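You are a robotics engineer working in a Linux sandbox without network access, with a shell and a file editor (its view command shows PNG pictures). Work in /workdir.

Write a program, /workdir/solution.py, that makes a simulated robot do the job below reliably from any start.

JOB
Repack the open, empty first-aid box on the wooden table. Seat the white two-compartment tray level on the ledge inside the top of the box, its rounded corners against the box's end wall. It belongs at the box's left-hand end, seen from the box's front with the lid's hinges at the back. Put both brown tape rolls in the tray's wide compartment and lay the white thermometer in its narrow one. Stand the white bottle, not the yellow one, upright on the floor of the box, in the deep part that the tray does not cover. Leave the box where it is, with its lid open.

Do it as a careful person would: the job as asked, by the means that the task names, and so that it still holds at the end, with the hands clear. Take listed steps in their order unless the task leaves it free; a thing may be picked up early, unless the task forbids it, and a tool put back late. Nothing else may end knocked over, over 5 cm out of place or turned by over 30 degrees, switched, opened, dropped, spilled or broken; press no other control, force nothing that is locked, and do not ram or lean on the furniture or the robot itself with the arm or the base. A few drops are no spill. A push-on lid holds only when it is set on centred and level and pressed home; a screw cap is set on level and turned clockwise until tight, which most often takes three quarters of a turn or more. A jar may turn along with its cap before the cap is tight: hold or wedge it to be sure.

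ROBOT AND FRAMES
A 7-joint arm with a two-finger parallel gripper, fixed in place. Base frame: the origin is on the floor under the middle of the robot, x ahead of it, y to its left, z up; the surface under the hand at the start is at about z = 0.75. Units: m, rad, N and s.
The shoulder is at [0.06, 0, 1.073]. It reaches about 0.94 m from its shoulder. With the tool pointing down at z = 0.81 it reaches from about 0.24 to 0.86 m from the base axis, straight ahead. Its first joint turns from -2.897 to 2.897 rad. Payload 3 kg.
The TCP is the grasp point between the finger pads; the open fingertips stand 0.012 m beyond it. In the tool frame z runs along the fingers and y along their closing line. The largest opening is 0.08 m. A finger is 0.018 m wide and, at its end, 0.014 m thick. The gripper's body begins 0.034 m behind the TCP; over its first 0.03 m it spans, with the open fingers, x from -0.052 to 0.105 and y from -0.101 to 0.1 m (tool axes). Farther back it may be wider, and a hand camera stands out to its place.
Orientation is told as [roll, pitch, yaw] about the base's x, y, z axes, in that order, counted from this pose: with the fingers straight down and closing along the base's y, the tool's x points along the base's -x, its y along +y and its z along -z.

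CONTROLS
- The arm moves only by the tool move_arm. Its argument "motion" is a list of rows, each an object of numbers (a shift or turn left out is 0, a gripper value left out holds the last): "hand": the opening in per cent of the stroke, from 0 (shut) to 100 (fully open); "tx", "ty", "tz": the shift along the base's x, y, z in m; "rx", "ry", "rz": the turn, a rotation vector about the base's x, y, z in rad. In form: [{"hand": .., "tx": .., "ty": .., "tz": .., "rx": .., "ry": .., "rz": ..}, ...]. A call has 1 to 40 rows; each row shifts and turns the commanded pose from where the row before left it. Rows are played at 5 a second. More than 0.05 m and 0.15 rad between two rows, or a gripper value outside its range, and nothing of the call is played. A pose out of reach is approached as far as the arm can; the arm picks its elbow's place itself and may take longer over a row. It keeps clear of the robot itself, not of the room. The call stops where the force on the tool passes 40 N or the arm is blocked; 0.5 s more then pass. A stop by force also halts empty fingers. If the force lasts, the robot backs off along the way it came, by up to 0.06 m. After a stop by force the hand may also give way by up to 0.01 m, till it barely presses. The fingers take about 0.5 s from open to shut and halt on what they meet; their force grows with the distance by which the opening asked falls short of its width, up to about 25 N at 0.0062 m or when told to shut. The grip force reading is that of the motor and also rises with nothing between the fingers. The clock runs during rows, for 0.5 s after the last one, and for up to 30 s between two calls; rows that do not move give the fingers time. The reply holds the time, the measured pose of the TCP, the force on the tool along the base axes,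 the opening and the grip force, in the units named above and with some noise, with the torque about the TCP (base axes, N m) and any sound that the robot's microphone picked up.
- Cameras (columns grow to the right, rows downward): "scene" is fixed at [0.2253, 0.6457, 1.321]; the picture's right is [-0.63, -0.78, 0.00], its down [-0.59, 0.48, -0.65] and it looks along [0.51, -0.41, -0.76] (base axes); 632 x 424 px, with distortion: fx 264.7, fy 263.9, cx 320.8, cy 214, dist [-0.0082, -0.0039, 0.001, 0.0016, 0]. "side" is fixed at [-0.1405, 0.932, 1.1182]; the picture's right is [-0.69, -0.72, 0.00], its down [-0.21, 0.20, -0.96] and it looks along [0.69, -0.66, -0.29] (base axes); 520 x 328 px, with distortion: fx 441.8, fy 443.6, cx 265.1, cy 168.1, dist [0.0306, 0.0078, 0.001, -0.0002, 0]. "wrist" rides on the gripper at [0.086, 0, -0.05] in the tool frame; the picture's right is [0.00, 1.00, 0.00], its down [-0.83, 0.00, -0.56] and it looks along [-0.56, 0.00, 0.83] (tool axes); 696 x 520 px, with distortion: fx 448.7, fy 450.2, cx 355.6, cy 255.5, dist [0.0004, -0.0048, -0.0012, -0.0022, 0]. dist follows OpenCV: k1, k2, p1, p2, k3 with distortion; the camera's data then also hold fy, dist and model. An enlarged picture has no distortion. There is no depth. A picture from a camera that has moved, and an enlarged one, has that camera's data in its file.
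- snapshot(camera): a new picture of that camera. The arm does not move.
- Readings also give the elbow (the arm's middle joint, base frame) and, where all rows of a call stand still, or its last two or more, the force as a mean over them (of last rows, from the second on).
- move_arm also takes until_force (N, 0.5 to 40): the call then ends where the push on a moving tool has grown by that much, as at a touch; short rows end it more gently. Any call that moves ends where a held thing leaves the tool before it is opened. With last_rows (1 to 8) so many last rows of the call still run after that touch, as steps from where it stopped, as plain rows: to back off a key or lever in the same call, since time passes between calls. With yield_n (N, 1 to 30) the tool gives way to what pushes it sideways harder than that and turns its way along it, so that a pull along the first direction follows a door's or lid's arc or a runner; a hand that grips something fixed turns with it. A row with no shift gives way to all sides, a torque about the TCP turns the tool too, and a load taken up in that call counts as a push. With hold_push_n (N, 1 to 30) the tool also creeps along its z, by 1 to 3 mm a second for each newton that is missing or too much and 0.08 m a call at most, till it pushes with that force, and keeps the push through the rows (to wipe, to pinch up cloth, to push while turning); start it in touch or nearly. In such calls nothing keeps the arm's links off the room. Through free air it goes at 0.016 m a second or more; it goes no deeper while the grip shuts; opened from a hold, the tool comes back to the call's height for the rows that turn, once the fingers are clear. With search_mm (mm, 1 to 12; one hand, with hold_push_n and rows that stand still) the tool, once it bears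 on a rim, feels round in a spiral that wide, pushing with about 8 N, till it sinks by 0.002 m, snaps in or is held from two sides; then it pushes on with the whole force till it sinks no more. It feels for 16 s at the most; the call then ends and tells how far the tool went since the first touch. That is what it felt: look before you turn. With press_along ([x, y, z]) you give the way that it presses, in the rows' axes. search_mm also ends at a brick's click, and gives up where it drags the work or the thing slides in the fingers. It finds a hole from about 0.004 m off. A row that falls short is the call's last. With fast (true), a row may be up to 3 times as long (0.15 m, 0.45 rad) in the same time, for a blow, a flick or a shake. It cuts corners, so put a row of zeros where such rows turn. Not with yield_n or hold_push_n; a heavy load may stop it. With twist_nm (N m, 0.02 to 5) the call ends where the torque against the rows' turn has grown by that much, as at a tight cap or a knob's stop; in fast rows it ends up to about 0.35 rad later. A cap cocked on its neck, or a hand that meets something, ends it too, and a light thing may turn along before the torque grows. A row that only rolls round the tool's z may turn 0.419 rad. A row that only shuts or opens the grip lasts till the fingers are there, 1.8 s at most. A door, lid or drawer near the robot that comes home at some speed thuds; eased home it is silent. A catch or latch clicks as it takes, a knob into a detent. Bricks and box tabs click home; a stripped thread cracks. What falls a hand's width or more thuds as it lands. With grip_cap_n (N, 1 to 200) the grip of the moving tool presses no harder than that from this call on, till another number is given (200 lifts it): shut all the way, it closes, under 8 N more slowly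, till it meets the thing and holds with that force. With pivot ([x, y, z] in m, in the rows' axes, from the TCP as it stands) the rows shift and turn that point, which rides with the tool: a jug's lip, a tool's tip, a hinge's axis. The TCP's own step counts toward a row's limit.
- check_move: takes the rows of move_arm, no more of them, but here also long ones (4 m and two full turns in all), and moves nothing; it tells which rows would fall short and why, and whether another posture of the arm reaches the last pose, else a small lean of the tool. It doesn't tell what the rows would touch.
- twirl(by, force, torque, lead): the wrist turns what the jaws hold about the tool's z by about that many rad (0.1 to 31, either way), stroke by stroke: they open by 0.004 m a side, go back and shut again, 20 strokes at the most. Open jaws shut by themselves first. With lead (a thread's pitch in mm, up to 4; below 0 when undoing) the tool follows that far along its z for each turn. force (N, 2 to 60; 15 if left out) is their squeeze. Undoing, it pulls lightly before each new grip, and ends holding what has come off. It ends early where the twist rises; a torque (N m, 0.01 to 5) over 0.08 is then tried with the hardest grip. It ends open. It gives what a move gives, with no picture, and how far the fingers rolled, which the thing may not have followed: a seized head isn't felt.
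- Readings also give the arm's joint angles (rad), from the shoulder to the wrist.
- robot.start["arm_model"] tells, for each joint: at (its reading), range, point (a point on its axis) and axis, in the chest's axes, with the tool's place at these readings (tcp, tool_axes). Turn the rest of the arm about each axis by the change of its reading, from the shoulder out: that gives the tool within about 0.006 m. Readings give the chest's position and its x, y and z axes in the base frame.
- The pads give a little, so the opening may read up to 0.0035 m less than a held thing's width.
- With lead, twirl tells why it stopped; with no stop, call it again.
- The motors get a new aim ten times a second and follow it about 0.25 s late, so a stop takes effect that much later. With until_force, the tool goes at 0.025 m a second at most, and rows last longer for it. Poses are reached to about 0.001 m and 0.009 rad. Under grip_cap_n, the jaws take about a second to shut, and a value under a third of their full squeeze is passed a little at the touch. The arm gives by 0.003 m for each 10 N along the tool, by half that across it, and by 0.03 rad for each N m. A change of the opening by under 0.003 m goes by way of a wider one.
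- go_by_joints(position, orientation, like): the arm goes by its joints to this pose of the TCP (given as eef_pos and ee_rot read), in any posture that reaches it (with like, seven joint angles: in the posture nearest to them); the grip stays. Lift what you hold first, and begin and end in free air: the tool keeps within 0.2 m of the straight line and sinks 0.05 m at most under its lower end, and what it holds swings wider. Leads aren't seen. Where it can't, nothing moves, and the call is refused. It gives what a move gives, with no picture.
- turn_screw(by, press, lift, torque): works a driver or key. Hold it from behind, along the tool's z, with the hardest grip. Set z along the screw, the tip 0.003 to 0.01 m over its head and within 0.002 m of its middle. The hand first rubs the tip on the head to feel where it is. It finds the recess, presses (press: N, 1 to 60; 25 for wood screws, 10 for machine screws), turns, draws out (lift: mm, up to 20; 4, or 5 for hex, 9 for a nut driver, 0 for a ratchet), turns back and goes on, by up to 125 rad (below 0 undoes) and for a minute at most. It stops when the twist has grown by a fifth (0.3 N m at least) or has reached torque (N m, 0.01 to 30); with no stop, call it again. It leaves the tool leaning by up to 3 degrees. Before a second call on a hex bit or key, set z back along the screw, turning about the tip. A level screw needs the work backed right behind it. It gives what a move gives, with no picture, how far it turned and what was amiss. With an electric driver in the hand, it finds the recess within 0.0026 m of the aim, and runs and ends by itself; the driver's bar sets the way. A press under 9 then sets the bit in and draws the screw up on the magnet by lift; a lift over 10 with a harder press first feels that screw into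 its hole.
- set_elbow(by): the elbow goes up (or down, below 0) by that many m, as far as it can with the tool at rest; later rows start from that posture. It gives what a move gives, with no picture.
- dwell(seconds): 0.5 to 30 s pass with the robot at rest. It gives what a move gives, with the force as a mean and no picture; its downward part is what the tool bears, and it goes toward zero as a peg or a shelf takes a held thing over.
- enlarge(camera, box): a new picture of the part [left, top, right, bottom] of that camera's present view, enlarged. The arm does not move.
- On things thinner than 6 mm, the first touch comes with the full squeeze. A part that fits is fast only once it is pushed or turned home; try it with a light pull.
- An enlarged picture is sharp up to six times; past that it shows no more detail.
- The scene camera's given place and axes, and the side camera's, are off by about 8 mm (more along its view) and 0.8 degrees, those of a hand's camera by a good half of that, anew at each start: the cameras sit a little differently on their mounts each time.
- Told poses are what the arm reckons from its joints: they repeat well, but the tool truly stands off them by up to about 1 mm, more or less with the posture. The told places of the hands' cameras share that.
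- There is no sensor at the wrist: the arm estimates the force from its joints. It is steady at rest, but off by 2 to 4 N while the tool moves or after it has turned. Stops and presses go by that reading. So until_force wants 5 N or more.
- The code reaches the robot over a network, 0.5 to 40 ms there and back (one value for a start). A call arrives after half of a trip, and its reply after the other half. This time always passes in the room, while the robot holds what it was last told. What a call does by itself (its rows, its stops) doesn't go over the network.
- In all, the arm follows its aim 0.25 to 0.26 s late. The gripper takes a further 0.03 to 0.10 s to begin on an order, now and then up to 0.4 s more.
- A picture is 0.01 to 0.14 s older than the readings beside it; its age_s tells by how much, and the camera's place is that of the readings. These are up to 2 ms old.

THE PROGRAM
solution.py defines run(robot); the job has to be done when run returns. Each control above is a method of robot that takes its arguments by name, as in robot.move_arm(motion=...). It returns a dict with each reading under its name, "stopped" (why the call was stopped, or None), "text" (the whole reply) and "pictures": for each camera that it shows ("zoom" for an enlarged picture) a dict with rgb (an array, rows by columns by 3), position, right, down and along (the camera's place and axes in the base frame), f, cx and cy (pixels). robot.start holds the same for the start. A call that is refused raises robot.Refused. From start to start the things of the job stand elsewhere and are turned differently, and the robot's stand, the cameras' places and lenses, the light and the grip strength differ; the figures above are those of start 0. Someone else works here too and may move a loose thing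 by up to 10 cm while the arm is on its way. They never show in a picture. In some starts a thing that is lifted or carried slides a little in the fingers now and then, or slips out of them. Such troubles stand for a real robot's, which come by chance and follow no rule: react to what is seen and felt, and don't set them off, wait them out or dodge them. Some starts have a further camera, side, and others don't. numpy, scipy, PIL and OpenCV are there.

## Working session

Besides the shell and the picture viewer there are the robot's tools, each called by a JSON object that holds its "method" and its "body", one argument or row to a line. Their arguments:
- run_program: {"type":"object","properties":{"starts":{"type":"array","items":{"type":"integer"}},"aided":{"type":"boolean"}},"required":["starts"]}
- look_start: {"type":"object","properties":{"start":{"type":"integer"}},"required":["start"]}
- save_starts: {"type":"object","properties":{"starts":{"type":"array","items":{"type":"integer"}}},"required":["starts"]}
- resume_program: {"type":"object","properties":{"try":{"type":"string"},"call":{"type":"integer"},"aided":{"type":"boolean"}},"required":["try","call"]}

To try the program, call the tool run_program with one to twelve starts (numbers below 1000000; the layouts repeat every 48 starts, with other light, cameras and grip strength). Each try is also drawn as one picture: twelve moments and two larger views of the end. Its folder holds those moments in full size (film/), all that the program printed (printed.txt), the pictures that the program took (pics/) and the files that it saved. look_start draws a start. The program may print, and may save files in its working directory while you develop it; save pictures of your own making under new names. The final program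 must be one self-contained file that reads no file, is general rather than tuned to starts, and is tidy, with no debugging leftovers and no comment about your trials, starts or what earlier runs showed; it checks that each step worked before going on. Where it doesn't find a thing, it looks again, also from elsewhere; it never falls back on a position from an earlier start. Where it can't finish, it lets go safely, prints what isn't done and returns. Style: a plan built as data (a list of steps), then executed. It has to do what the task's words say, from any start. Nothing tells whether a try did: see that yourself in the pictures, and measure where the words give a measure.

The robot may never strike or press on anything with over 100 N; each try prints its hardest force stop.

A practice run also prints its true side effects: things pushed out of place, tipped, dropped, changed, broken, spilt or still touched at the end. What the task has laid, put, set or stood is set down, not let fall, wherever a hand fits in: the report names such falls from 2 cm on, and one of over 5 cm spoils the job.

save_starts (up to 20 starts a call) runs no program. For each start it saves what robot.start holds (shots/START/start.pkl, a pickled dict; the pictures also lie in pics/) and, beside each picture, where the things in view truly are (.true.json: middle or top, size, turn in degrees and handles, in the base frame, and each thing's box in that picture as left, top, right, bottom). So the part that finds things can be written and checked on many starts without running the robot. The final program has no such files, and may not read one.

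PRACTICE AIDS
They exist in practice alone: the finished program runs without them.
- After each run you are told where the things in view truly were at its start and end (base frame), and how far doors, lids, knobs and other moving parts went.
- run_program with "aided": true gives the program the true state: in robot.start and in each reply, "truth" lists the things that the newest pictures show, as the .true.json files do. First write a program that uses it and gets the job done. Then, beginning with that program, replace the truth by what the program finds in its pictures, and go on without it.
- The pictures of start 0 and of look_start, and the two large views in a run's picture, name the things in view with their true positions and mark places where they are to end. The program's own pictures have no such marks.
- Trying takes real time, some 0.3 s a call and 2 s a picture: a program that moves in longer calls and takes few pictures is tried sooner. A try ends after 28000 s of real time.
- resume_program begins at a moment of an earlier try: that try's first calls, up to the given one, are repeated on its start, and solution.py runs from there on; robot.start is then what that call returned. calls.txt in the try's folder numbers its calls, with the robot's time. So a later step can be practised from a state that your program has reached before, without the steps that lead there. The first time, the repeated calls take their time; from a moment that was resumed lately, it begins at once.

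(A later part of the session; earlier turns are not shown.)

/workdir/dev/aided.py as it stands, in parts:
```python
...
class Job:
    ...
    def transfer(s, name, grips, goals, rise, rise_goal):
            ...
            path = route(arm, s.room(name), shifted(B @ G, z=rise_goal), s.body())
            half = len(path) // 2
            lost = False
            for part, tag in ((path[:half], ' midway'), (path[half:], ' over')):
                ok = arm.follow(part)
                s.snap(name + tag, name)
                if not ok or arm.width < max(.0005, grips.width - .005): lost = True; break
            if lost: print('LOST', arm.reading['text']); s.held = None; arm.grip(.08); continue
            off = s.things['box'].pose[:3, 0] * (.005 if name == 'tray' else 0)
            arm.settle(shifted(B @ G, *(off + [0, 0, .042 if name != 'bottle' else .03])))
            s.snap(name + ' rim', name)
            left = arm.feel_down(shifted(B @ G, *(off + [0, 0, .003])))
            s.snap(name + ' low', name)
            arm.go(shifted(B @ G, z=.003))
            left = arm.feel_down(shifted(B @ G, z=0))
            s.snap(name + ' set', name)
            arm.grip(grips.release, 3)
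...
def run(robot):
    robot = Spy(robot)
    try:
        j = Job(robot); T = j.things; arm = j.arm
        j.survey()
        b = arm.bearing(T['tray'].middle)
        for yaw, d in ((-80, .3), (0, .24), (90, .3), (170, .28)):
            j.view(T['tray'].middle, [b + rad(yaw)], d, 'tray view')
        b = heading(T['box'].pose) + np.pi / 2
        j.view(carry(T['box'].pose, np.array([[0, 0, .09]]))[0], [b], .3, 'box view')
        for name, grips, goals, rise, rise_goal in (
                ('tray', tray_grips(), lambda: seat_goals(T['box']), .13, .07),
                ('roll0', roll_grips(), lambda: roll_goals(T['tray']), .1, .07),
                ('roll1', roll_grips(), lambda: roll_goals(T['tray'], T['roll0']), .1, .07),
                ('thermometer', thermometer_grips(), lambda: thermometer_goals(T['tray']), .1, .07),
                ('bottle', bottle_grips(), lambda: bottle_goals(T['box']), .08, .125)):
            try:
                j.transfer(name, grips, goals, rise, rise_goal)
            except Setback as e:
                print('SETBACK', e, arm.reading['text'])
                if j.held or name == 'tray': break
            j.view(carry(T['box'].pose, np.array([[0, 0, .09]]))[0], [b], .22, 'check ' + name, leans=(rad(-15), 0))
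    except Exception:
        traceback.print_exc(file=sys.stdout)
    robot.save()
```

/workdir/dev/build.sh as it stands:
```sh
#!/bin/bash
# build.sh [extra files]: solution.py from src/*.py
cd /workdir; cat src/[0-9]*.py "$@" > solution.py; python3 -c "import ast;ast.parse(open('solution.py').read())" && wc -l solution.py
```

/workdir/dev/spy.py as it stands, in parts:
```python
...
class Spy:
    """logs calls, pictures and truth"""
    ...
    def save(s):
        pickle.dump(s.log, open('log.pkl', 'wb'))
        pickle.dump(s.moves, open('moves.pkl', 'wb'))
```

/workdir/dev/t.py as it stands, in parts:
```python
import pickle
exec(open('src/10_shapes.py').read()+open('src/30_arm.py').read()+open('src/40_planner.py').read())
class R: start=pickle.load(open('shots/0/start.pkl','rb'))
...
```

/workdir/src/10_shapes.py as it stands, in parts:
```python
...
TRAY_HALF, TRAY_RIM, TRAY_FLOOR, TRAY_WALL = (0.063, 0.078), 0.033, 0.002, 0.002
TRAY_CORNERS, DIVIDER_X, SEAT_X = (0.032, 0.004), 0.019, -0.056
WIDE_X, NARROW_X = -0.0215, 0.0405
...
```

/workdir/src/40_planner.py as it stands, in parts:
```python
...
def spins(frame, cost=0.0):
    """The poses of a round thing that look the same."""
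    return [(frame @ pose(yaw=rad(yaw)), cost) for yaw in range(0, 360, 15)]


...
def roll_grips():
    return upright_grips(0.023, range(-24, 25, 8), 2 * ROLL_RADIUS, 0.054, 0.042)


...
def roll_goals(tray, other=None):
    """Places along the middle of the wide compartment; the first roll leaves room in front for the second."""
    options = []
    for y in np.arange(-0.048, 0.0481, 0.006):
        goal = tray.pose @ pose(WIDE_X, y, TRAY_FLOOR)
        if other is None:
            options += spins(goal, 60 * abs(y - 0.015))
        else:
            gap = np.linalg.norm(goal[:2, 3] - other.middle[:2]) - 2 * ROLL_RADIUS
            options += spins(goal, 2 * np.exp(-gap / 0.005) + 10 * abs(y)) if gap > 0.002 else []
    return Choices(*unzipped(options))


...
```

```bash
cd /workdir; cat runs/007_start0/printed.txt | cut -c1-150 | head -70
```

```text
tray: grip 52 at [0.019 0.    0.024] z-axis [ 0.  0. -1.] cost 1.24 0.20 0.00 feasible 120 127 cpu 0.1
  tray hover             t=  37.2 w= 79.9 rel=[  0.4  18.7 137.3] yaw-tool=-89.8 tilt=0 z=[0.75, 0.783] F=[0.5, -0.6, -0.4]
  tray near              t=  38.7 w= 79.9 rel=[ 0.4 18.9 52.3] yaw-tool=-89.8 tilt=0 z=[0.75, 0.783] F=[-0.2, -0.1, -0.9]
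  tray down              t=  42.5 w= 21.5 rel=[ 0.3 18.8  7. ] yaw-tool=-89.8 tilt=0 z=[0.75, 0.783] F=[-1.3, -0.3, 0.9]
  tray shut              t=  43.6 w=  2.6 rel=[ 0.2 18.9  5.9] yaw-tool=-89.8 tilt=0 z=[0.75, 0.783] F=[-1.2, -0.4, 0.7]
  tray lifted            t=  45.6 w=  2.6 rel=[-0.4 19.   6.4] yaw-tool=-89.7 tilt=0 z=[0.88, 0.913] F=[-0.5, -0.5, -0.6]
  tray midway            t=  47.0 w=  2.6 rel=[-0.4 19.1  6.8] yaw-tool=-89.6 tilt=0 z=[0.882, 0.916] F=[-1.2, -0.9, 1.1]
  tray over              t=  48.5 w=  2.6 rel=[ 0.4 19.   6.9] yaw-tool=-89.8 tilt=0 z=[0.884, 0.918] F=[-1.1, 0.3, -0.2]
  tray rim               t=  49.4 w=  2.6 rel=[-0.8 19.4  6.5] yaw-tool=-89.9 tilt=0 z=[0.857, 0.891] F=[-1.2, 0.4, 0.8]
  tray low               t=  51.6 w=  2.6 rel=[-0.2 19.1  6.9] yaw-tool=-89.9 tilt=0 z=[0.818, 0.851] F=[2.0, -0.9, 0.3]
   !! box moved by [-0.001  0.003  0.   ] yaw -1 tilt None t=53.1 tcp dist 0.095 tag tray set
  tray set               t=  53.1 w=  2.6 rel=[-0.2 18.9  6.9] yaw-tool=-89.9 tilt=0 z=[0.815, 0.848] F=[0.3, 0.4, 0.3]
  tray released          t=  54.7 w=  9.2 rel=[-0.3 18.9  6.8] yaw-tool=-89.9 tilt=0 z=[0.814, 0.847] F=[0.3, 0.4, 0.7]
  tray left              t=  56.0 w=  9.2 rel=[-0.4 18.7 77.2] yaw-tool=-89.9 tilt=0 z=[0.814, 0.847] F=[-0.2, 1.7, -0.2]
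== tray in box: [-53.    0.   64.5] yaw 1.0 tilt 0
roll0: grip 3 at [0.    0.    0.023] z-axis [ 0.  0. -1.] cost 0.43 2.16 0.00 feasible 7 7 cpu 0.2
  roll0 hover            t=  61.7 w= 79.9 rel=[ -0.3   0.  110.5] yaw-tool=-105.1 tilt=0 z=[0.75, 0.775] F=[0.4, -0.1, 0.3]
  roll0 near             t=  63.6 w= 79.9 rel=[ 0.4  0.5 55.2] yaw-tool=-105.1 tilt=0 z=[0.75, 0.775] F=[-0.2, 1.4, 0.5]
  roll0 down             t=  67.1 w= 54.1 rel=[0.4 0.3 9.5] yaw-tool=-104.6 tilt=0 z=[0.75, 0.775] F=[-0.9, 0.8, -0.2]
  roll0 shut             t=  68.2 w= 34.0 rel=[0.2 0.3 8.3] yaw-tool=-104.6 tilt=0 z=[0.75, 0.775] F=[-1.0, 0.7, -0.1]
  roll0 lifted           t=  69.8 w= 34.0 rel=[-0.1 -0.1  9. ] yaw-tool=-104.6 tilt=0 z=[0.851, 0.876] F=[-0.1, -0.2, -0.6]
  roll0 midway           t=  71.8 w= 34.0 rel=[ 0.  -0.7  8.5] yaw-tool=-105.1 tilt=0 z=[0.879, 0.904] F=[-0.5, 0.9, 2.6]
  roll0 over             t=  73.8 w= 34.0 rel=[-0.6  0.1  8.9] yaw-tool=-104.8 tilt=0 z=[0.887, 0.913] F=[-0.2, -0.3, 3.7]
  roll0 rim              t=  77.1 w= 34.0 rel=[ 0.5 -0.5  8.5] yaw-tool=-104.9 tilt=0 z=[0.86, 0.885] F=[-0.6, -0.2, 3.8]
  roll0 low              t=  79.3 w= 34.0 rel=[ 0.4 -0.2  8.8] yaw-tool=-104.9 tilt=0 z=[0.82, 0.846] F=[0.0, 1.1, -0.8]
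  roll0 set              t=  80.8 w= 34.0 rel=[ 0.3 -0.   8.8] yaw-tool=-104.9 tilt=0 z=[0.817, 0.843] F=[-0.4, -0.6, -0.1]
  roll0 released         t=  82.2 w= 42.2 rel=[ 0.3 -0.   9. ] yaw-tool=-104.9 tilt=0 z=[0.817, 0.842] F=[-0.3, -0.5, 0.0]
  roll0 left             t=  83.5 w= 42.2 rel=[ 0.9 -0.2 78.9] yaw-tool=-104.9 tilt=0 z=[0.817, 0.842] F=[-0.3, -0.9, 0.1]
== roll0 in box: [-75.  -13.   67.5] yaw -74.0 tilt 0
roll1: grip 4 at [0.    0.    0.023] z-axis [ 0.14  0.   -0.99] cost 0.21 3.64 0.50 feasible 7 1 cpu 0.1
  roll1 hover            t=  93.7 w= 79.9 rel=[ 14.9  -0.8 109.6] yaw-tool=-134.9 tilt=0 z=[0.75, 0.775] F=[-0.2, -2.0, -3.0]
  roll1 near             t=  96.3 w= 79.9 rel=[ 7.2  0.2 54.5] yaw-tool=-135.1 tilt=0 z=[0.75, 0.775] F=[-0.4, -0.9, -2.5]
  roll1 down             t=  99.8 w= 54.1 rel=[ 2.  -0.2 10. ] yaw-tool=-135.1 tilt=0 z=[0.75, 0.775] F=[-0.3, -0.6, 0.7]
  roll1 shut             t= 101.4 w= 34.0 rel=[ 1.9 -0.1  8.8] yaw-tool=-135.1 tilt=0 z=[0.75, 0.775] F=[-0.3, -0.4, 1.0]
  roll1 lifted           t= 103.0 w= 34.0 rel=[ 1.8 -0.5  8.6] yaw-tool=-135.1 tilt=0 z=[0.85, 0.875] F=[-0.1, -0.3, -1.3]
  roll1 midway           t= 105.8 w= 34.0 rel=[1.6 0.5 9.2] yaw-tool=-134.7 tilt=0 z=[0.872, 0.897] F=[0.3, -0.6, -1.2]
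  roll1 over             t= 108.9 w= 34.0 rel=[1.  0.5 9.1] yaw-tool=-135.2 tilt=0 z=[0.886, 0.911] F=[-0.3, -1.0, -1.5]
  roll1 rim              t= 112.1 w= 34.0 rel=[1.7 0.9 8.8] yaw-tool=-135.1 tilt=0 z=[0.859, 0.884] F=[-0.4, -1.5, -1.9]
  roll1 low              t= 114.4 w= 34.0 rel=[1.7 0.6 9.5] yaw-tool=-135.1 tilt=0 z=[0.82, 0.845] F=[0.7, 0.5, 0.2]
  roll1 set              t= 115.9 w= 34.0 rel=[1.8 0.7 9.3] yaw-tool=-135.1 tilt=0 z=[0.817, 0.843] F=[-0.3, -0.1, 1.6]
  roll1 released         t= 117.1 w= 41.6 rel=[ 1.  -0.4  9.8] yaw-tool=-135.1 tilt=0 z=[0.817, 0.842] F=[-0.3, -0.1, 1.3]
  roll1 left             t= 118.5 w= 42.2 rel=[11.9 -0.4 78.4] yaw-tool=-135.1 tilt=0 z=[0.817, 0.842] F=[-1.0, -0.2, 0.2]
== roll1 in box: [-75.   35.   67.5] yaw -29.0 tilt 0
thermometer: grip 4 at [-0.052  0.     0.016] z-axis [ 0.14  0.   -0.99] cost 0.17 5.12 0.50 feasible 46 56 cpu 0.6
  thermometer hover      t= 126.5 w= 79.9 rel=[-37.1  -0.2 115.8] yaw-tool=0.1 tilt=0 z=[0.75, 0.761] F=[-1.1, 0.1, 0.5]
  thermometer near       t= 129.9 w= 79.9 rel=[-44.1  -0.8  62.2] yaw-tool=0.1 tilt=0 z=[0.75, 0.761] F=[-0.6, 0.7, 0.7]
  thermometer down       t= 133.9 w= 36.0 rel=[-50.5  -0.3  16.6] yaw-tool=0.1 tilt=0 z=[0.75, 0.761] F=[-0.6, -0.3, 0.9]
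  thermometer shut       t= 135.1 w= 19.1 rel=[-50.6  -0.4  16.8] yaw-tool=0.1 tilt=0 z=[0.75, 0.761] F=[-0.6, -0.2, 1.1]
  thermometer lifted     t= 136.6 w= 19.1 rel=[-50.4  -0.6  16.1] yaw-tool=0.1 tilt=0 z=[0.85, 0.861] F=[0.0, -0.7, -0.2]
  thermometer midway     t= 139.2 w= 19.1 rel=[-50.6  -0.1  16.1] yaw-tool=0.0 tilt=9 z=[0.866, 0.898] F=[-1.5, -0.2, 0.9]
  thermometer over       t= 142.0 w= 19.1 rel=[-50.4   0.1  16.2] yaw-tool=0.2 tilt=21 z=[0.883, 0.94] F=[-0.2, 0.0, 1.9]
  thermometer rim        t= 145.2 w= 19.1 rel=[-50.8   0.3  16.4] yaw-tool=-0.6 tilt=21 z=[0.855, 0.912] F=[0.0, -0.6, 1.2]
  thermometer low        t= 147.3 w= 19.1 rel=[-50.5  -0.1  16.1] yaw-tool=0.4 tilt=21 z=[0.815, 0.872] F=[-0.8, 0.4, 0.5]
  thermometer set        t= 148.8 w= 19.1 rel=[-50.3  -0.3  16.5] yaw-tool=-0.6 tilt=21 z=[0.813, 0.869] F=[0.3, -0.1, 0.7]
  thermometer released   t= 150.2 w= 27.1 rel=[-53.4   1.   33.8] yaw-tool=-0.7 tilt=0 z=[0.817, 0.828] F=[0.4, -0.1, -0.4]
  thermometer left       t= 151.6 w= 27.1 rel=[-69.8   1.1 101.9] yaw-tool=-0.7 tilt=0 z=[0.817, 0.828] F=[0.8, -1.1, -1.2]
== thermometer in box: [-13.    2.   67.5] yaw 90.0 tilt 0
bottle: grip 4 at [0.    0.    0.108] z-axis [-0.1   0.   -0.99] cost 0.50 0.09 0.38 feasible 11 11 cpu 1.0
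  bottle hover           t= 158.9 w= 79.9 rel=[-14.    1.6 130.8] yaw-tool=-105.0 tilt=0 z=[0.75, 0.863] F=[0.2, 0.1, -1.1]
  bottle near            t= 162.1 w= 79.9 rel=[-9.8  0.6 95.8] yaw-tool=-105.0 tilt=0 z=[0.75, 0.863] F=[0.1, 0.3, 0.3]
  bottle down            t= 165.6 w= 50.2 rel=[-5.5 -0.2 51.3] yaw-tool=-105.0 tilt=0 z=[0.75, 0.863] F=[0.8, 0.1, 0.0]
  bottle shut            t= 166.7 w= 24.8 rel=[-5.4 -0.2 50.3] yaw-tool=-105.0 tilt=0 z=[0.75, 0.863] F=[0.7, 0.0, 0.1]
  bottle lifted          t= 168.1 w= 24.8 rel=[-5.7 -0.3 51.3] yaw-tool=-105.0 tilt=0 z=[0.83, 0.943] F=[0.4, 0.6, -3.0]
  bottle midway          t= 171.1 w= 24.8 rel=[-5.6  0.4 50.7] yaw-tool=-105.1 tilt=0 z=[0.858, 0.972] F=[0.0, -1.1, -5.3]
  bottle over            t= 174.3 w= 24.8 rel=[-6.2  0.6 51.4] yaw-tool=-104.6 tilt=0 z=[0.878, 0.991] F=[-0.2, -4.3, -6.8]
  bottle rim             t= 178.0 w= 24.8 rel=[-6.  -0.3 51.1] yaw-tool=-104.7 tilt=0 z=[0.784, 0.897] F=[0.8, -2.0, -7.0]
  bottle low             t= 179.8 w= 24.8 rel=[-6.2  0.1 50.3] yaw-tool=-104.7 tilt=0 z=[0.757, 0.87] F=[-0.9, -0.7, -1.2]
  bottle set             t= 181.3 w= 24.8 rel=[-6.1  0.2 51.1] yaw-tool=-104.7 tilt=0 z=[0.754, 0.867] F=[0.3, 0.4, -0.5]
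  bottle released        t= 182.7 w= 39.9 rel=[-6.2  0.2 52. ] yaw-tool=-104.7 tilt=0 z=[0.753, 0.866] F=[0.3, 0.3, 0.5]
  bottle left            t= 184.7 w= 39.9 rel=[-18.8   0.5 177. ] yaw-tool=-104.7 tilt=0 z=[0.753, 0.866] F=[-0.2, -0.1, -1.1]
```

View /workdir/runs/007_start0/film.png

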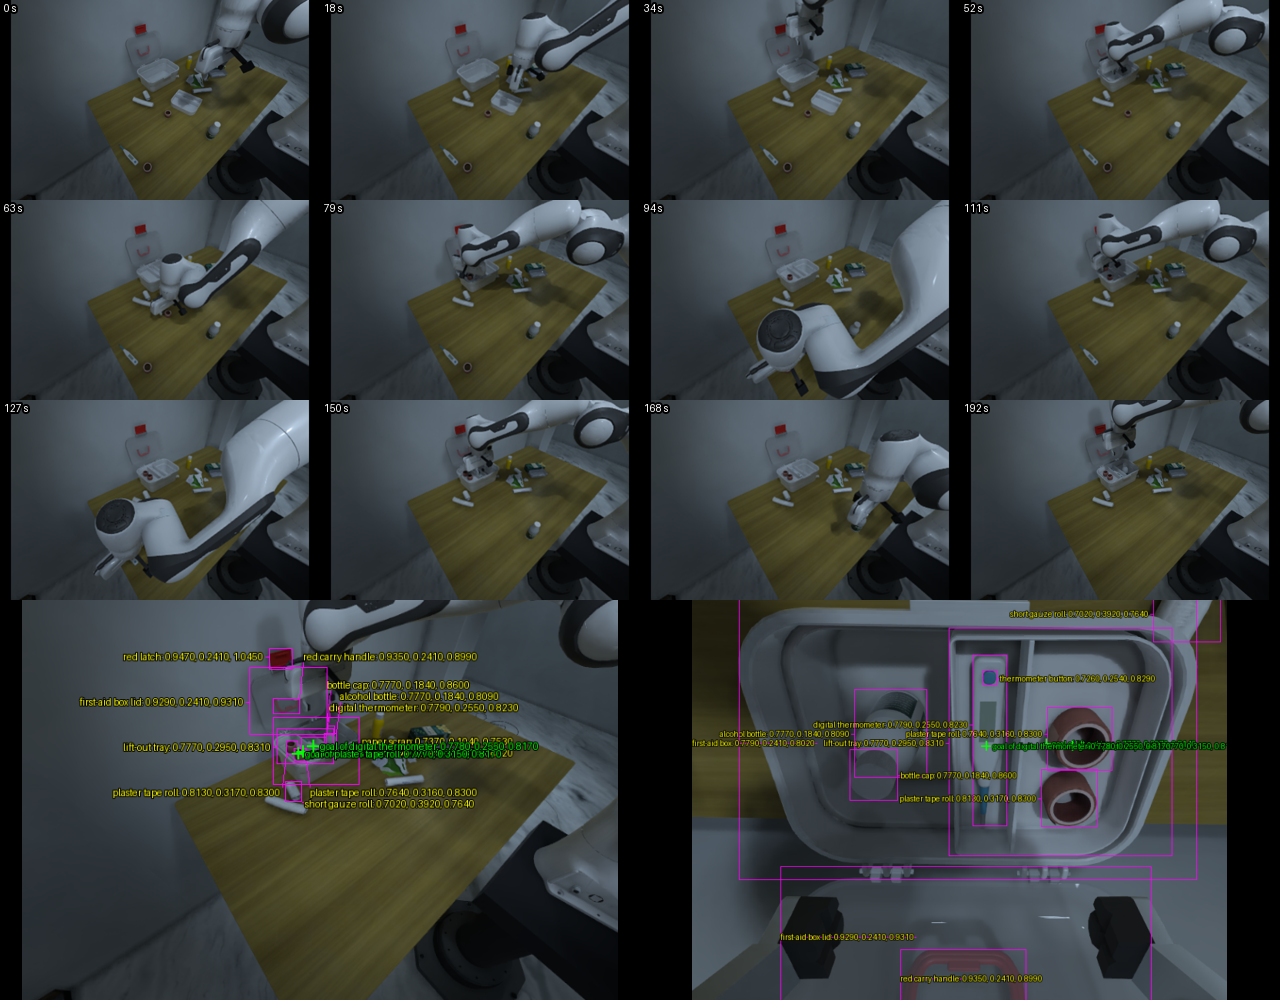

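```bash
cd /workdir; python3 - <<'PYEOF'
import re
p='src/10_shapes.py'; s=open(p).read(); s=s.replace("0.019, -0.056","0.019, -0.0535"); open(p,'w').write(s)
p='src/40_planner.py'; s=open(p).read()
s=s.replace("spins(goal, 60 * abs(y - 0.015))","spins(goal, 120 * abs(y - 0.018))").replace("0.054, 0.042)","0.054, 0.040)")
open(p,'w').write(s)
p='dev/aided.py'; s=open(p).read()
s=s.replace("    robot = Spy(robot)\n","    robot = Spy(robot)\n    out = sys.stdout; sys.stdout = open('notes.txt', 'w')\n").replace("    robot.save()","    robot.save(); sys.stdout.close(); sys.stdout = out")
s=s.replace("(.005 if name == 'tray' else 0)","(.004 if name == 'tray' else 0)")
open(p,'w').write(s)
PYEOF
dev/build.sh dev/aided.py; du -sh runs/007_start0; df -h /workdir | tail -1
```

```text
722 solution.py
117M	runs/007_start0
/dev/vda        252G  1.8G   80G   3% /
```

{"method": "run_program", "body": {
  "starts": [1,3,4,5,6,7,13,15],
  "aided": true
}}

```text
start 1: the program ran to its end; ended at 202 s after 203 calls; force stops 0; side effects: none; picture: runs/008_start1/film.png
truly, at the start (base frame, m): lift-out tray middle [0.523, 0.245, 0.766], turned -44.0 degrees; first-aid box ledge top [0.777, 0.294, 0.814], turned -89.0 degrees; plaster tape roll middle [0.499, 0.427, 0.762], turned 34.0 degrees; wide tray well top [0.509, 0.259, 0.753], turned -44.0 degrees; plaster tape roll middle [0.36, 0.623, 0.762], turned -75.0 degrees; digital thermometer middle [0.312, 0.412, 0.755], turned -79.0 degrees; narrow tray well top [0.552, 0.217, 0.753], turned -44.0 degrees; alcohol bottle middle [0.231, 0.319, 0.806], turned 126.0 degrees; bottle cap middle [0.231, 0.319, 0.857], turned 126.0 degrees; long wrapped bandage middle [0.516, 0.084, 0.762]; paper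 scrap middle [0.578, -0.033, 0.754], its own corners [[0.557, -0.039, 0.75], [0.589, -0.052, 0.75], [0.593, -0.03, 0.755], [0.568, -0.014, 0.75]], 100% lying open; torn foil wrapper middle [0.612, 0.031, 0.753], its own corners [[0.592, 0.102, 0.75], [0.531, 0.041, 0.762], [0.636, -0.049, 0.77], [0.684, 0.022, 0.759]], 100% lying open; torn paper sleeve middle [0.641, 0.064, 0.754], its own corners [[0.612, 0.088, 0.754], [0.63, 0.032, 0.759], [0.674, 0.042, 0.765], [0.654, 0.098, 0.76]], 100% lying open
truly, at the end (base frame, m): lift-out tray middle [0.776, 0.293, 0.831], turned -89.0 degrees; first-aid box ledge top [0.776, 0.295, 0.814], turned -89.0 degrees; plaster tape roll middle [0.782, 0.316, 0.83], turned -33.0 degrees; wide tray well top [0.776, 0.313, 0.817], turned -89.0 degrees; plaster tape roll middle [0.734, 0.315, 0.83], turned -104.0 degrees; digital thermometer middle [0.779, 0.251, 0.823], turned 1.0 degrees; narrow tray well top [0.777, 0.253, 0.817], turned -89.0 degrees; alcohol bottle middle [0.78, 0.184, 0.809], turned 76.0 degrees; first-aid box well top [0.777, 0.183, 0.753], turned -89.0 degrees; bottle cap middle [0.78, 0.184, 0.86], turned 76.0 degrees; thermometer button middle [0.725, 0.251, 0.829], slid to -0.0 (shut 0.0, open 0.001); first-aid box lid middle [0.928, 0.241, 0.932], turned to 108.2 degrees (shut 0.0, open 90.0); first-aid box middle [0.779, 0.239, 0.802], turned -89.0 degrees; red carry handle middle [0.935, 0.241, 0.9], turned to 0.3 degrees (shut 0.0, open 90.0); red latch middle [0.946, 0.241, 1.046], turned to 70.7 degrees (shut 0.0, open 70.0); paper scrap middle [0.737, 0.104, 0.753], its own corners [[0.738, 0.127, 0.751], [0.717, 0.099, 0.751], [0.735, 0.082, 0.753], [0.754, 0.109, 0.75]], 100% lying open
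truly, parts that move: clear case lid turns from 0 (shut) to 95 (open) degrees: -0 at the start, -0 to -0 on the way, -0 at the end; thermometer button slides from 0 (shut) to 1 (open) mm: -0 at the start, -0 to -0 on the way, -0 at the end; red latch turns from 0 (shut) to 70 (open) degrees: 70.7 at the start, 70.7 to 70.7 on the way, 70.7 at the end; first-aid box lid turns from 0 (shut) to 90 (open) degrees: 107.7 at the start, 107.7 to 108.2 on the way, 108.2 at the end; red carry handle turns from 0 (shut) to 90 (open) degrees: 0.3 at the start, 0.3 to 0.3 on the way, 0.3 at the end

start 3: the program ran to its end; ended at 206 s after 201 calls; force stops 0; side effects: alcohol bottle/cap is still touched; picture: runs/008_start3/film.png
truly, at the start (base frame, m): lift-out tray middle [0.569, 0.208, 0.766], turned 81.0 degrees; first-aid box ledge top [0.777, 0.244, 0.814], turned -89.0 degrees; plaster tape roll middle [0.607, 0.485, 0.762], turned -46.0 degrees; wide tray well top [0.566, 0.188, 0.753], turned 81.0 degrees; plaster tape roll middle [0.326, 0.406, 0.762], turned 68.0 degrees; digital thermometer middle [0.341, 0.505, 0.755], turned -176.0 degrees; narrow tray well top [0.575, 0.247, 0.753], turned 81.0 degrees; alcohol bottle middle [0.415, 0.431, 0.806], turned -28.0 degrees; first-aid box well top [0.779, 0.133, 0.753], turned -89.0 degrees; bottle cap middle [0.415, 0.431, 0.857], turned -28.0 degrees; thermometer button middle [0.394, 0.508, 0.762], slid to -0.0 (shut 0.0, open 0.001)
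truly, at the end (base frame, m): lift-out tray middle [0.779, 0.241, 0.831], turned -89.0 degrees; first-aid box ledge top [0.778, 0.245, 0.814], turned -90.0 degrees; plaster tape roll middle [0.797, 0.262, 0.83], turned -74.0 degrees; wide tray well top [0.778, 0.261, 0.817], turned -89.0 degrees; plaster tape roll middle [0.743, 0.261, 0.83], turned -44.0 degrees; digital thermometer middle [0.778, 0.2, 0.823], turned -179.0 degrees; narrow tray well top [0.779, 0.201, 0.817], turned -89.0 degrees; alcohol bottle middle [0.721, 0.162, 1.005], turned -29.0 degrees; first-aid box well top [0.779, 0.134, 0.753], turned -90.0 degrees; bottle cap middle [0.721, 0.16, 1.055], turned -29.0 degrees; red latch middle [0.946, 0.191, 1.046], turned to 70.7 degrees (shut 0.0, open 70.0); first-aid box lid middle [0.929, 0.191, 0.932], turned to 107.8 degrees (shut 0.0, open 90.0); thermometer button middle [0.831, 0.2, 0.829], slid to -0.0 (shut 0.0, open 0.001); red carry handle middle [0.936, 0.191, 0.9], turned to 0.4 degrees (shut 0.0, open 90.0); first-aid box middle [0.78, 0.19, 0.802], turned -90.0 degrees; paper scrap middle [0.737, 0.054, 0.753], its own corners [[0.738, 0.077, 0.751], [0.717, 0.049, 0.751], [0.735, 0.032, 0.753], [0.754, 0.059, 0.75]], 100% lying open
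truly, parts that move: thermometer button slides from 0 (shut) to 1 (open) mm: -0 at the start, -0 to -0 on the way, -0 at the end; clear case lid turns from 0 (shut) to 95 (open) degrees: -0 at the start, -0 to -0 on the way, -0 at the end; red latch turns from 0 (shut) to 70 (open) degrees: 70.7 at the start, 70.7 to 70.7 on the way, 70.7 at the end; first-aid box lid turns from 0 (shut) to 90 (open) degrees: 107.7 at the start, 107.7 to 107.8 on the way, 107.8 at the end; red carry handle turns from 0 (shut) to 90 (open) degrees: 0.3 at the start, 0.3 to 0.4 on the way, 0.4 at the end

start 4: the program ran to its end; ended at 209 s after 193 calls; force stops 0; side effects: alcohol bottle was dropped, not set down; picture: runs/008_start4/film.png
truly, at the start (base frame, m): lift-out tray middle [0.611, 0.206, 0.766], turned 74.0 degrees; first-aid box ledge top [0.827, 0.244, 0.814], turned -89.0 degrees; plaster tape roll middle [0.524, 0.567, 0.762], turned 81.0 degrees; wide tray well top [0.605, 0.187, 0.753], turned 74.0 degrees; plaster tape roll middle [0.457, 0.417, 0.762], turned 81.0 degrees; digital thermometer middle [0.344, 0.604, 0.755], turned -115.0 degrees; narrow tray well top [0.622, 0.244, 0.753], turned 74.0 degrees; alcohol bottle middle [0.359, 0.306, 0.806], turned 165.0 degrees; bottle cap middle [0.359, 0.306, 0.857], turned 165.0 degrees; thermometer button middle [0.367, 0.652, 0.762], slid to -0.0 (shut 0.0, open 0.001)
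truly, at the end (base frame, m): lift-out tray middle [0.826, 0.242, 0.831], turned -90.0 degrees; first-aid box ledge top [0.826, 0.244, 0.814], turned -89.0 degrees; plaster tape roll middle [0.832, 0.263, 0.83], turned 135.0 degrees; wide tray well top [0.826, 0.262, 0.817], turned -90.0 degrees; plaster tape roll middle [0.784, 0.263, 0.83], turned 45.0 degrees; digital thermometer middle [0.827, 0.202, 0.823], turned -179.0 degrees; narrow tray well top [0.826, 0.202, 0.817], turned -90.0 degrees; alcohol bottle middle [0.8, 0.103, 0.809], turned -60.0 degrees; first-aid box well top [0.828, 0.133, 0.753], turned -89.0 degrees; bottle cap middle [0.8, 0.103, 0.86], turned -60.0 degrees; red latch middle [0.995, 0.191, 1.046], turned to 70.7 degrees (shut 0.0, open 70.0); first-aid box lid middle [0.978, 0.19, 0.932], turned to 108.0 degrees (shut 0.0, open 90.0); thermometer button middle [0.881, 0.203, 0.829], slid to -0.0 (shut 0.0, open 0.001); red carry handle middle [0.985, 0.19, 0.9], turned to 0.4 degrees (shut 0.0, open 90.0); first-aid box middle [0.829, 0.189, 0.802], turned -89.0 degrees; short gauze roll middle [0.752, 0.342, 0.764]
truly, parts that move: thermometer button slides from 0 (shut) to 1 (open) mm: -0 at the start, -0 to -0 on the way, -0 at the end; clear case lid turns from 0 (shut) to 95 (open) degrees: -0 at the start, -0 to -0 on the way, -0 at the end; first-aid box lid turns from 0 (shut) to 90 (open) degrees: 107.7 at the start, 107.7 to 108 on the way, 108 at the end; red latch turns from 0 (shut) to 70 (open) degrees: 70.7 at the start, 70.7 to 70.7 on the way, 70.7 at the end; red carry handle turns from 0 (shut) to 90 (open) degrees: 0.3 at the start, 0.3 to 0.4 on the way, 0.4 at the end

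start 5: the program ran to its end; ended at 203 s after 192 calls; force stops 0; side effects: none; picture: runs/008_start5/film.png
truly, at the start (base frame, m): lift-out tray middle [0.515, 0.394, 0.766], turned -172.0 degrees; first-aid box ledge top [0.777, 0.294, 0.814], turned -89.0 degrees; plaster tape roll middle [0.472, 0.626, 0.762], turned 17.0 degrees; wide tray well top [0.535, 0.397, 0.753], turned -172.0 degrees; plaster tape roll middle [0.444, 0.169, 0.762], turned 16.0 degrees; digital thermometer middle [0.341, 0.362, 0.755], turned -118.0 degrees; narrow tray well top [0.475, 0.389, 0.753], turned -172.0 degrees; alcohol bottle middle [0.251, 0.4, 0.806], turned -43.0 degrees; clear case lid middle [0.56, -0.148, 0.778], turned to -0.0 degrees (shut 0.0, open 95.0); iodine swab sachet middle [0.57, -0.131, 0.758]; clear plastic case middle [0.559, -0.148, 0.761], turned -118.0 degrees; alcohol swab sachet middle [0.546, -0.173, 0.756]; paper scrap middle [0.578, -0.033, 0.754], its own corners [[0.557, -0.039, 0.75], [0.589, -0.052, 0.75], [0.593, -0.03, 0.755], [0.568, -0.014, 0.75]], 100% lying open; alcohol swab sachet middle [0.575, -0.125, 0.756]; long wrapped bandage middle [0.516, 0.084, 0.762]; cough syrup carton middle [0.615, -0.184, 0.771], turned -28.0 degrees
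truly, at the end (base frame, m): lift-out tray middle [0.776, 0.292, 0.831], turned -89.0 degrees; first-aid box ledge top [0.776, 0.294, 0.814], turned -89.0 degrees; plaster tape roll middle [0.782, 0.313, 0.83], turned -29.0 degrees; wide tray well top [0.776, 0.312, 0.817], turned -89.0 degrees; plaster tape roll middle [0.741, 0.312, 0.83], turned -44.0 degrees; digital thermometer middle [0.778, 0.25, 0.823], turned 1.0 degrees; narrow tray well top [0.777, 0.252, 0.817], turned -89.0 degrees; alcohol bottle middle [0.778, 0.181, 0.809], turned -89.0 degrees; first-aid box well top [0.777, 0.183, 0.753], turned -89.0 degrees; bottle cap middle [0.778, 0.181, 0.86], turned -89.0 degrees; thermometer button middle [0.725, 0.25, 0.829], slid to -0.0 (shut 0.0, open 0.001); first-aid box lid middle [0.928, 0.241, 0.932], turned to 108.4 degrees (shut 0.0, open 90.0); first-aid box middle [0.779, 0.239, 0.802], turned -89.0 degrees; red carry handle middle [0.934, 0.241, 0.899], turned to 0.3 degrees (shut 0.0, open 90.0); red latch middle [0.946, 0.241, 1.046], turned to 70.7 degrees (shut 0.0, open 70.0); paper scrap middle [0.737, 0.104, 0.753], its own corners [[0.738, 0.127, 0.751], [0.717, 0.099, 0.751], [0.735, 0.082, 0.753], [0.754, 0.109, 0.75]], 100% lying open
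truly, parts that move: clear case lid turns from 0 (shut) to 95 (open) degrees: -0 at the start, -0 to -0 on the way, -0 at the end; thermometer button slides from 0 (shut) to 1 (open) mm: -0 at the start, -0 to -0 on the way, -0 at the end; first-aid box lid turns from 0 (shut) to 90 (open) degrees: 107.7 at the start, 107.7 to 108.4 on the way, 108.4 at the end; red latch turns from 0 (shut) to 70 (open) degrees: 70.7 at the start, 70.7 to 70.7 on the way, 70.7 at the end; red carry handle turns from 0 (shut) to 90 (open) degrees: 0.3 at the start, 0.3 to 0.3 on the way, 0.3 at the end

start 6: the program ran to its end; ended at 199 s after 180 calls; force stops 0; side effects: none; picture: runs/008_start6/film.png
truly, at the start (base frame, m): lift-out tray middle [0.58, 0.286, 0.766], turned -99.0 degrees; first-aid box ledge top [0.827, 0.294, 0.814], turned -89.0 degrees; plaster tape roll middle [0.622, 0.529, 0.762], turned 178.0 degrees; wide tray well top [0.583, 0.306, 0.753], turned -99.0 degrees; plaster tape roll middle [0.309, 0.31, 0.762], turned 31.0 degrees; digital thermometer middle [0.426, 0.582, 0.755], turned -58.0 degrees; narrow tray well top [0.574, 0.246, 0.753], turned -99.0 degrees; alcohol bottle middle [0.374, 0.475, 0.806], turned -27.0 degrees; first-aid box well top [0.829, 0.183, 0.753], turned -89.0 degrees; bottle cap middle [0.374, 0.475, 0.857], turned -27.0 degrees; thermometer button middle [0.398, 0.627, 0.762], slid to -0.0 (shut 0.0, open 0.001)
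truly, at the end (base frame, m): lift-out tray middle [0.827, 0.293, 0.831], turned -90.0 degrees; first-aid box ledge top [0.827, 0.295, 0.814], turned -90.0 degrees; plaster tape roll middle [0.84, 0.317, 0.83], turned -120.0 degrees; wide tray well top [0.827, 0.313, 0.817], turned -90.0 degrees; plaster tape roll middle [0.79, 0.316, 0.83], turned 118.0 degrees; digital thermometer middle [0.828, 0.254, 0.823], turned -179.0 degrees; narrow tray well top [0.827, 0.253, 0.817], turned -90.0 degrees; alcohol bottle middle [0.832, 0.168, 0.809], turned 126.0 degrees; first-aid box well top [0.828, 0.184, 0.753], turned -90.0 degrees; bottle cap middle [0.832, 0.168, 0.86], turned 126.0 degrees; thermometer button middle [0.881, 0.255, 0.829], slid to -0.0 (shut 0.0, open 0.001); first-aid box lid middle [0.979, 0.24, 0.932], turned to 108.2 degrees (shut 0.0, open 90.0); first-aid box middle [0.83, 0.24, 0.802], turned -90.0 degrees; red carry handle middle [0.985, 0.24, 0.9], turned to 0.4 degrees (shut 0.0, open 90.0); paper scrap middle [0.787, 0.104, 0.753], its own corners [[0.788, 0.127, 0.751], [0.767, 0.099, 0.751], [0.785, 0.082, 0.753], [0.804, 0.109, 0.75]], 100% lying open; short gauze roll middle [0.752, 0.392, 0.764]
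truly, parts that move: thermometer button slides from 0 (shut) to 1 (open) mm: -0 at the start, -0 to -0 on the way, -0 at the end; clear case lid turns from 0 (shut) to 95 (open) degrees: -0 at the start, -0 to -0 on the way, -0 at the end; first-aid box lid turns from 0 (shut) to 90 (open) degrees: 107.7 at the start, 107.7 to 108.2 on the way, 108.2 at the end; red carry handle turns from 0 (shut) to 90 (open) degrees: 0.3 at the start, 0.3 to 0.4 on the way, 0.4 at the end

start 7: the program ran to its end; ended at 194 s after 189 calls; force stops 0; side effects: none; picture: runs/008_start7/film.png
truly, at the start (base frame, m): lift-out tray middle [0.54, 0.27, 0.766], turned -90.0 degrees; first-aid box ledge top [0.777, 0.294, 0.814], turned -89.0 degrees; plaster tape roll middle [0.556, 0.4, 0.762], turned 23.0 degrees; wide tray well top [0.54, 0.29, 0.753], turned -90.0 degrees; plaster tape roll middle [0.317, 0.455, 0.762], turned -6.0 degrees; digital thermometer middle [0.425, 0.481, 0.755], turned 59.0 degrees; narrow tray well top [0.54, 0.23, 0.753], turned -90.0 degrees; alcohol bottle middle [0.42, 0.153, 0.806], turned -143.0 degrees; clear case lid middle [0.559, -0.148, 0.778], turned to -0.0 degrees (shut 0.0, open 95.0); bottle cap middle [0.42, 0.153, 0.857], turned -143.0 degrees; paper scrap middle [0.578, -0.033, 0.754], its own corners [[0.557, -0.039, 0.75], [0.589, -0.052, 0.75], [0.593, -0.03, 0.755], [0.568, -0.014, 0.75]], 100% lying open; iodine swab sachet middle [0.57, -0.131, 0.758]; alcohol swab sachet middle [0.575, -0.125, 0.756]; clear plastic case middle [0.559, -0.148, 0.761], turned -118.0 degrees; alcohol swab sachet middle [0.546, -0.173, 0.756]; carton flap middle [0.649, -0.121, 0.771], turned to -0.0 degrees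 (shut 0.0, open 88.0)
truly, at the end (base frame, m): lift-out tray middle [0.776, 0.293, 0.831], turned -89.0 degrees; first-aid box ledge top [0.776, 0.294, 0.814], turned -89.0 degrees; plaster tape roll middle [0.782, 0.315, 0.83], turned -29.0 degrees; wide tray well top [0.776, 0.313, 0.817], turned -89.0 degrees; plaster tape roll middle [0.734, 0.314, 0.83], turned -30.0 degrees; digital thermometer middle [0.775, 0.252, 0.823], turned -179.0 degrees; narrow tray well top [0.777, 0.253, 0.817], turned -89.0 degrees; alcohol bottle middle [0.779, 0.181, 0.809], turned -14.0 degrees; first-aid box well top [0.778, 0.183, 0.753], turned -89.0 degrees; bottle cap middle [0.779, 0.181, 0.86], turned -14.0 degrees; thermometer button middle [0.829, 0.253, 0.829], slid to -0.0 (shut 0.0, open 0.001); first-aid box lid middle [0.928, 0.241, 0.932], turned to 108.2 degrees (shut 0.0, open 90.0); first-aid box middle [0.779, 0.239, 0.802], turned -89.0 degrees; red carry handle middle [0.935, 0.241, 0.9], turned to 0.3 degrees (shut 0.0, open 90.0); red latch middle [0.946, 0.241, 1.046], turned to 70.7 degrees (shut 0.0, open 70.0); paper scrap middle [0.737, 0.104, 0.753], its own corners [[0.738, 0.127, 0.751], [0.717, 0.099, 0.751], [0.735, 0.082, 0.753], [0.754, 0.109, 0.75]], 100% lying open
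truly, parts that move: clear case lid turns from 0 (shut) to 95 (open) degrees: -0 at the start, -0 to -0 on the way, -0 at the end; carton flap turns from 0 (shut) to 88 (open) degrees: -0 at the start, -0 to -0 on the way, -0 at the end; thermometer button slides from 0 (shut) to 1 (open) mm: -0 at the start, -0 to -0 on the way, -0 at the end; red latch turns from 0 (shut) to 70 (open) degrees: 70.7 at the start, 70.7 to 70.7 on the way, 70.7 at the end; first-aid box lid turns from 0 (shut) to 90 (open) degrees: 107.7 at the start, 107.7 to 108.2 on the way, 108.2 at the end; red carry handle turns from 0 (shut) to 90 (open) degrees: 0.3 at the start, 0.3 to 0.3 on the way, 0.3 at the end

start 13: the program ran to its end; ended at 204 s after 196 calls; force stops 0; side effects: none; picture: runs/008_start13/film.png
truly, at the start (base frame, m): lift-out tray middle [0.57, 0.359, 0.766], turned -160.0 degrees; first-aid box ledge top [0.695, 0.545, 0.814], turned -44.0 degrees; plaster tape roll middle [0.185, 0.584, 0.762], turned -74.0 degrees; wide tray well top [0.589, 0.366, 0.753], turned -160.0 degrees; plaster tape roll middle [0.385, 0.354, 0.762], turned -1.0 degrees; digital thermometer middle [0.161, 0.475, 0.755], turned 102.0 degrees; narrow tray well top [0.532, 0.346, 0.753], turned -160.0 degrees; alcohol bottle middle [0.434, 0.048, 0.806], turned -107.0 degrees; long gauze roll middle [0.515, 0.572, 0.763]; short gauze roll middle [0.572, 0.562, 0.764]; bottle cap middle [0.434, 0.048, 0.857], turned -107.0 degrees
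truly, at the end (base frame, m): lift-out tray middle [0.695, 0.544, 0.831], turned -44.0 degrees; first-aid box ledge top [0.694, 0.545, 0.814], turned -45.0 degrees; plaster tape roll middle [0.691, 0.571, 0.83], turned 51.0 degrees; wide tray well top [0.68, 0.558, 0.817], turned -44.0 degrees; plaster tape roll middle [0.654, 0.533, 0.83], turned 151.0 degrees; digital thermometer middle [0.722, 0.512, 0.823], turned -134.0 degrees; narrow tray well top [0.723, 0.516, 0.817], turned -44.0 degrees; alcohol bottle middle [0.774, 0.463, 0.809], turned 121.0 degrees; bottle cap middle [0.774, 0.463, 0.86], turned 121.0 degrees; first-aid box lid middle [0.84, 0.614, 0.932], turned to 108.6 degrees (shut 0.0, open 90.0); thermometer button middle [0.758, 0.551, 0.829], slid to -0.0 (shut 0.0, open 0.001); red carry handle middle [0.844, 0.618, 0.899], turned to 0.3 degrees (shut 0.0, open 90.0); first-aid box middle [0.735, 0.508, 0.802], turned -45.0 degrees; paper scrap middle [0.801, 0.382, 0.753], its own corners [[0.786, 0.399, 0.751], [0.79, 0.365, 0.751], [0.815, 0.366, 0.753], [0.81, 0.398, 0.75]], 100% lying open; bottle cap middle [0.921, 0.295, 0.839], turned -13.0 degrees; torn paper sleeve middle [0.761, 0.287, 0.754], its own corners [[0.724, 0.283, 0.754], [0.776, 0.256, 0.759], [0.8, 0.294, 0.765], [0.747, 0.319, 0.76]], 100% lying open
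truly, parts that move: thermometer button slides from 0 (shut) to 1 (open) mm: -0 at the start, -0 to -0 on the way, -0 at the end; first-aid box lid turns from 0 (shut) to 90 (open) degrees: 107.7 at the start, 107.7 to 108.6 on the way, 108.6 at the end; red latch turns from 0 (shut) to 70 (open) degrees: 70.7 at the start, 70.7 to 70.7 on the way, 70.7 at the end; red carry handle turns from 0 (shut) to 90 (open) degrees: 0.3 at the start, 0.3 to 0.3 on the way, 0.3 at the end; clear case lid turns from 0 (shut) to 95 (open) degrees: -0 at the start, -0 to -0 on the way, -0 at the end

start 15: the program ran to its end; ended at 189 s after 187 calls; force stops 0; side effects: alcohol bottle tipped; alcohol bottle was dropped, not set down; picture: runs/008_start15/film.png
truly, at the start (base frame, m): lift-out tray middle [0.48, 0.205, 0.766], turned -75.0 degrees; first-aid box ledge top [0.777, 0.244, 0.814], turned -89.0 degrees; plaster tape roll middle [0.577, 0.447, 0.762], turned 155.0 degrees; wide tray well top [0.475, 0.224, 0.753], turned -75.0 degrees; plaster tape roll middle [0.261, 0.336, 0.762], turned 19.0 degrees; digital thermometer middle [0.426, 0.466, 0.755], turned 159.0 degrees; narrow tray well top [0.49, 0.166, 0.753], turned -75.0 degrees; alcohol bottle middle [0.25, 0.205, 0.806], turned -77.0 degrees; bottle cap middle [0.25, 0.205, 0.857], turned -77.0 degrees; long wrapped bandage middle [0.516, 0.034, 0.762]; torn foil wrapper middle [0.612, -0.019, 0.753], its own corners [[0.592, 0.052, 0.75], [0.531, -0.009, 0.762], [0.636, -0.099, 0.77], [0.684, -0.028, 0.759]], 100% lying open
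truly, at the end (base frame, m): lift-out tray middle [0.778, 0.243, 0.831], turned -88.0 degrees; first-aid box ledge top [0.777, 0.245, 0.814], turned -89.0 degrees; plaster tape roll middle [0.795, 0.265, 0.83], turned 122.0 degrees; wide tray well top [0.777, 0.263, 0.817], turned -88.0 degrees; plaster tape roll middle [0.741, 0.264, 0.83], turned -74.0 degrees; digital thermometer middle [0.778, 0.204, 0.823], turned 1.0 degrees; narrow tray well top [0.779, 0.203, 0.817], turned -88.0 degrees; alcohol bottle middle [0.301, 0.141, 0.771], turned -141.0 degrees; first-aid box well top [0.778, 0.134, 0.753], turned -89.0 degrees; thermometer button middle [0.724, 0.203, 0.829], slid to -0.0 (shut 0.0, open 0.001); first-aid box lid middle [0.929, 0.191, 0.932], turned to 107.9 degrees (shut 0.0, open 90.0); first-aid box middle [0.78, 0.19, 0.802], turned -89.0 degrees; red carry handle middle [0.935, 0.191, 0.9], turned to 0.3 degrees (shut 0.0, open 90.0); red latch middle [0.945, 0.191, 1.046], turned to 70.7 degrees (shut 0.0, open 70.0); paper scrap middle [0.737, 0.054, 0.753], its own corners [[0.738, 0.077, 0.751], [0.717, 0.049, 0.751], [0.735, 0.032, 0.753], [0.754, 0.059, 0.75]], 100% lying open; short gauze roll middle [0.702, 0.343, 0.764]
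truly, parts that move: clear case lid turns from 0 (shut) to 95 (open) degrees: -0 at the start, -0 to -0 on the way, -0 at the end; thermometer button slides from 0 (shut) to 1 (open) mm: -0 at the start, -0 to -0 on the way, -0 at the end; red latch turns from 0 (shut) to 70 (open) degrees: 70.7 at the start, 70.7 to 70.7 on the way, 70.7 at the end; first-aid box lid turns from 0 (shut) to 90 (open) degrees: 107.7 at the start, 107.7 to 107.9 on the way, 107.9 at the end; red carry handle turns from 0 (shut) to 90 (open) degrees: 0.3 at the start, 0.3 to 0.3 on the way, 0.3 at the end
```

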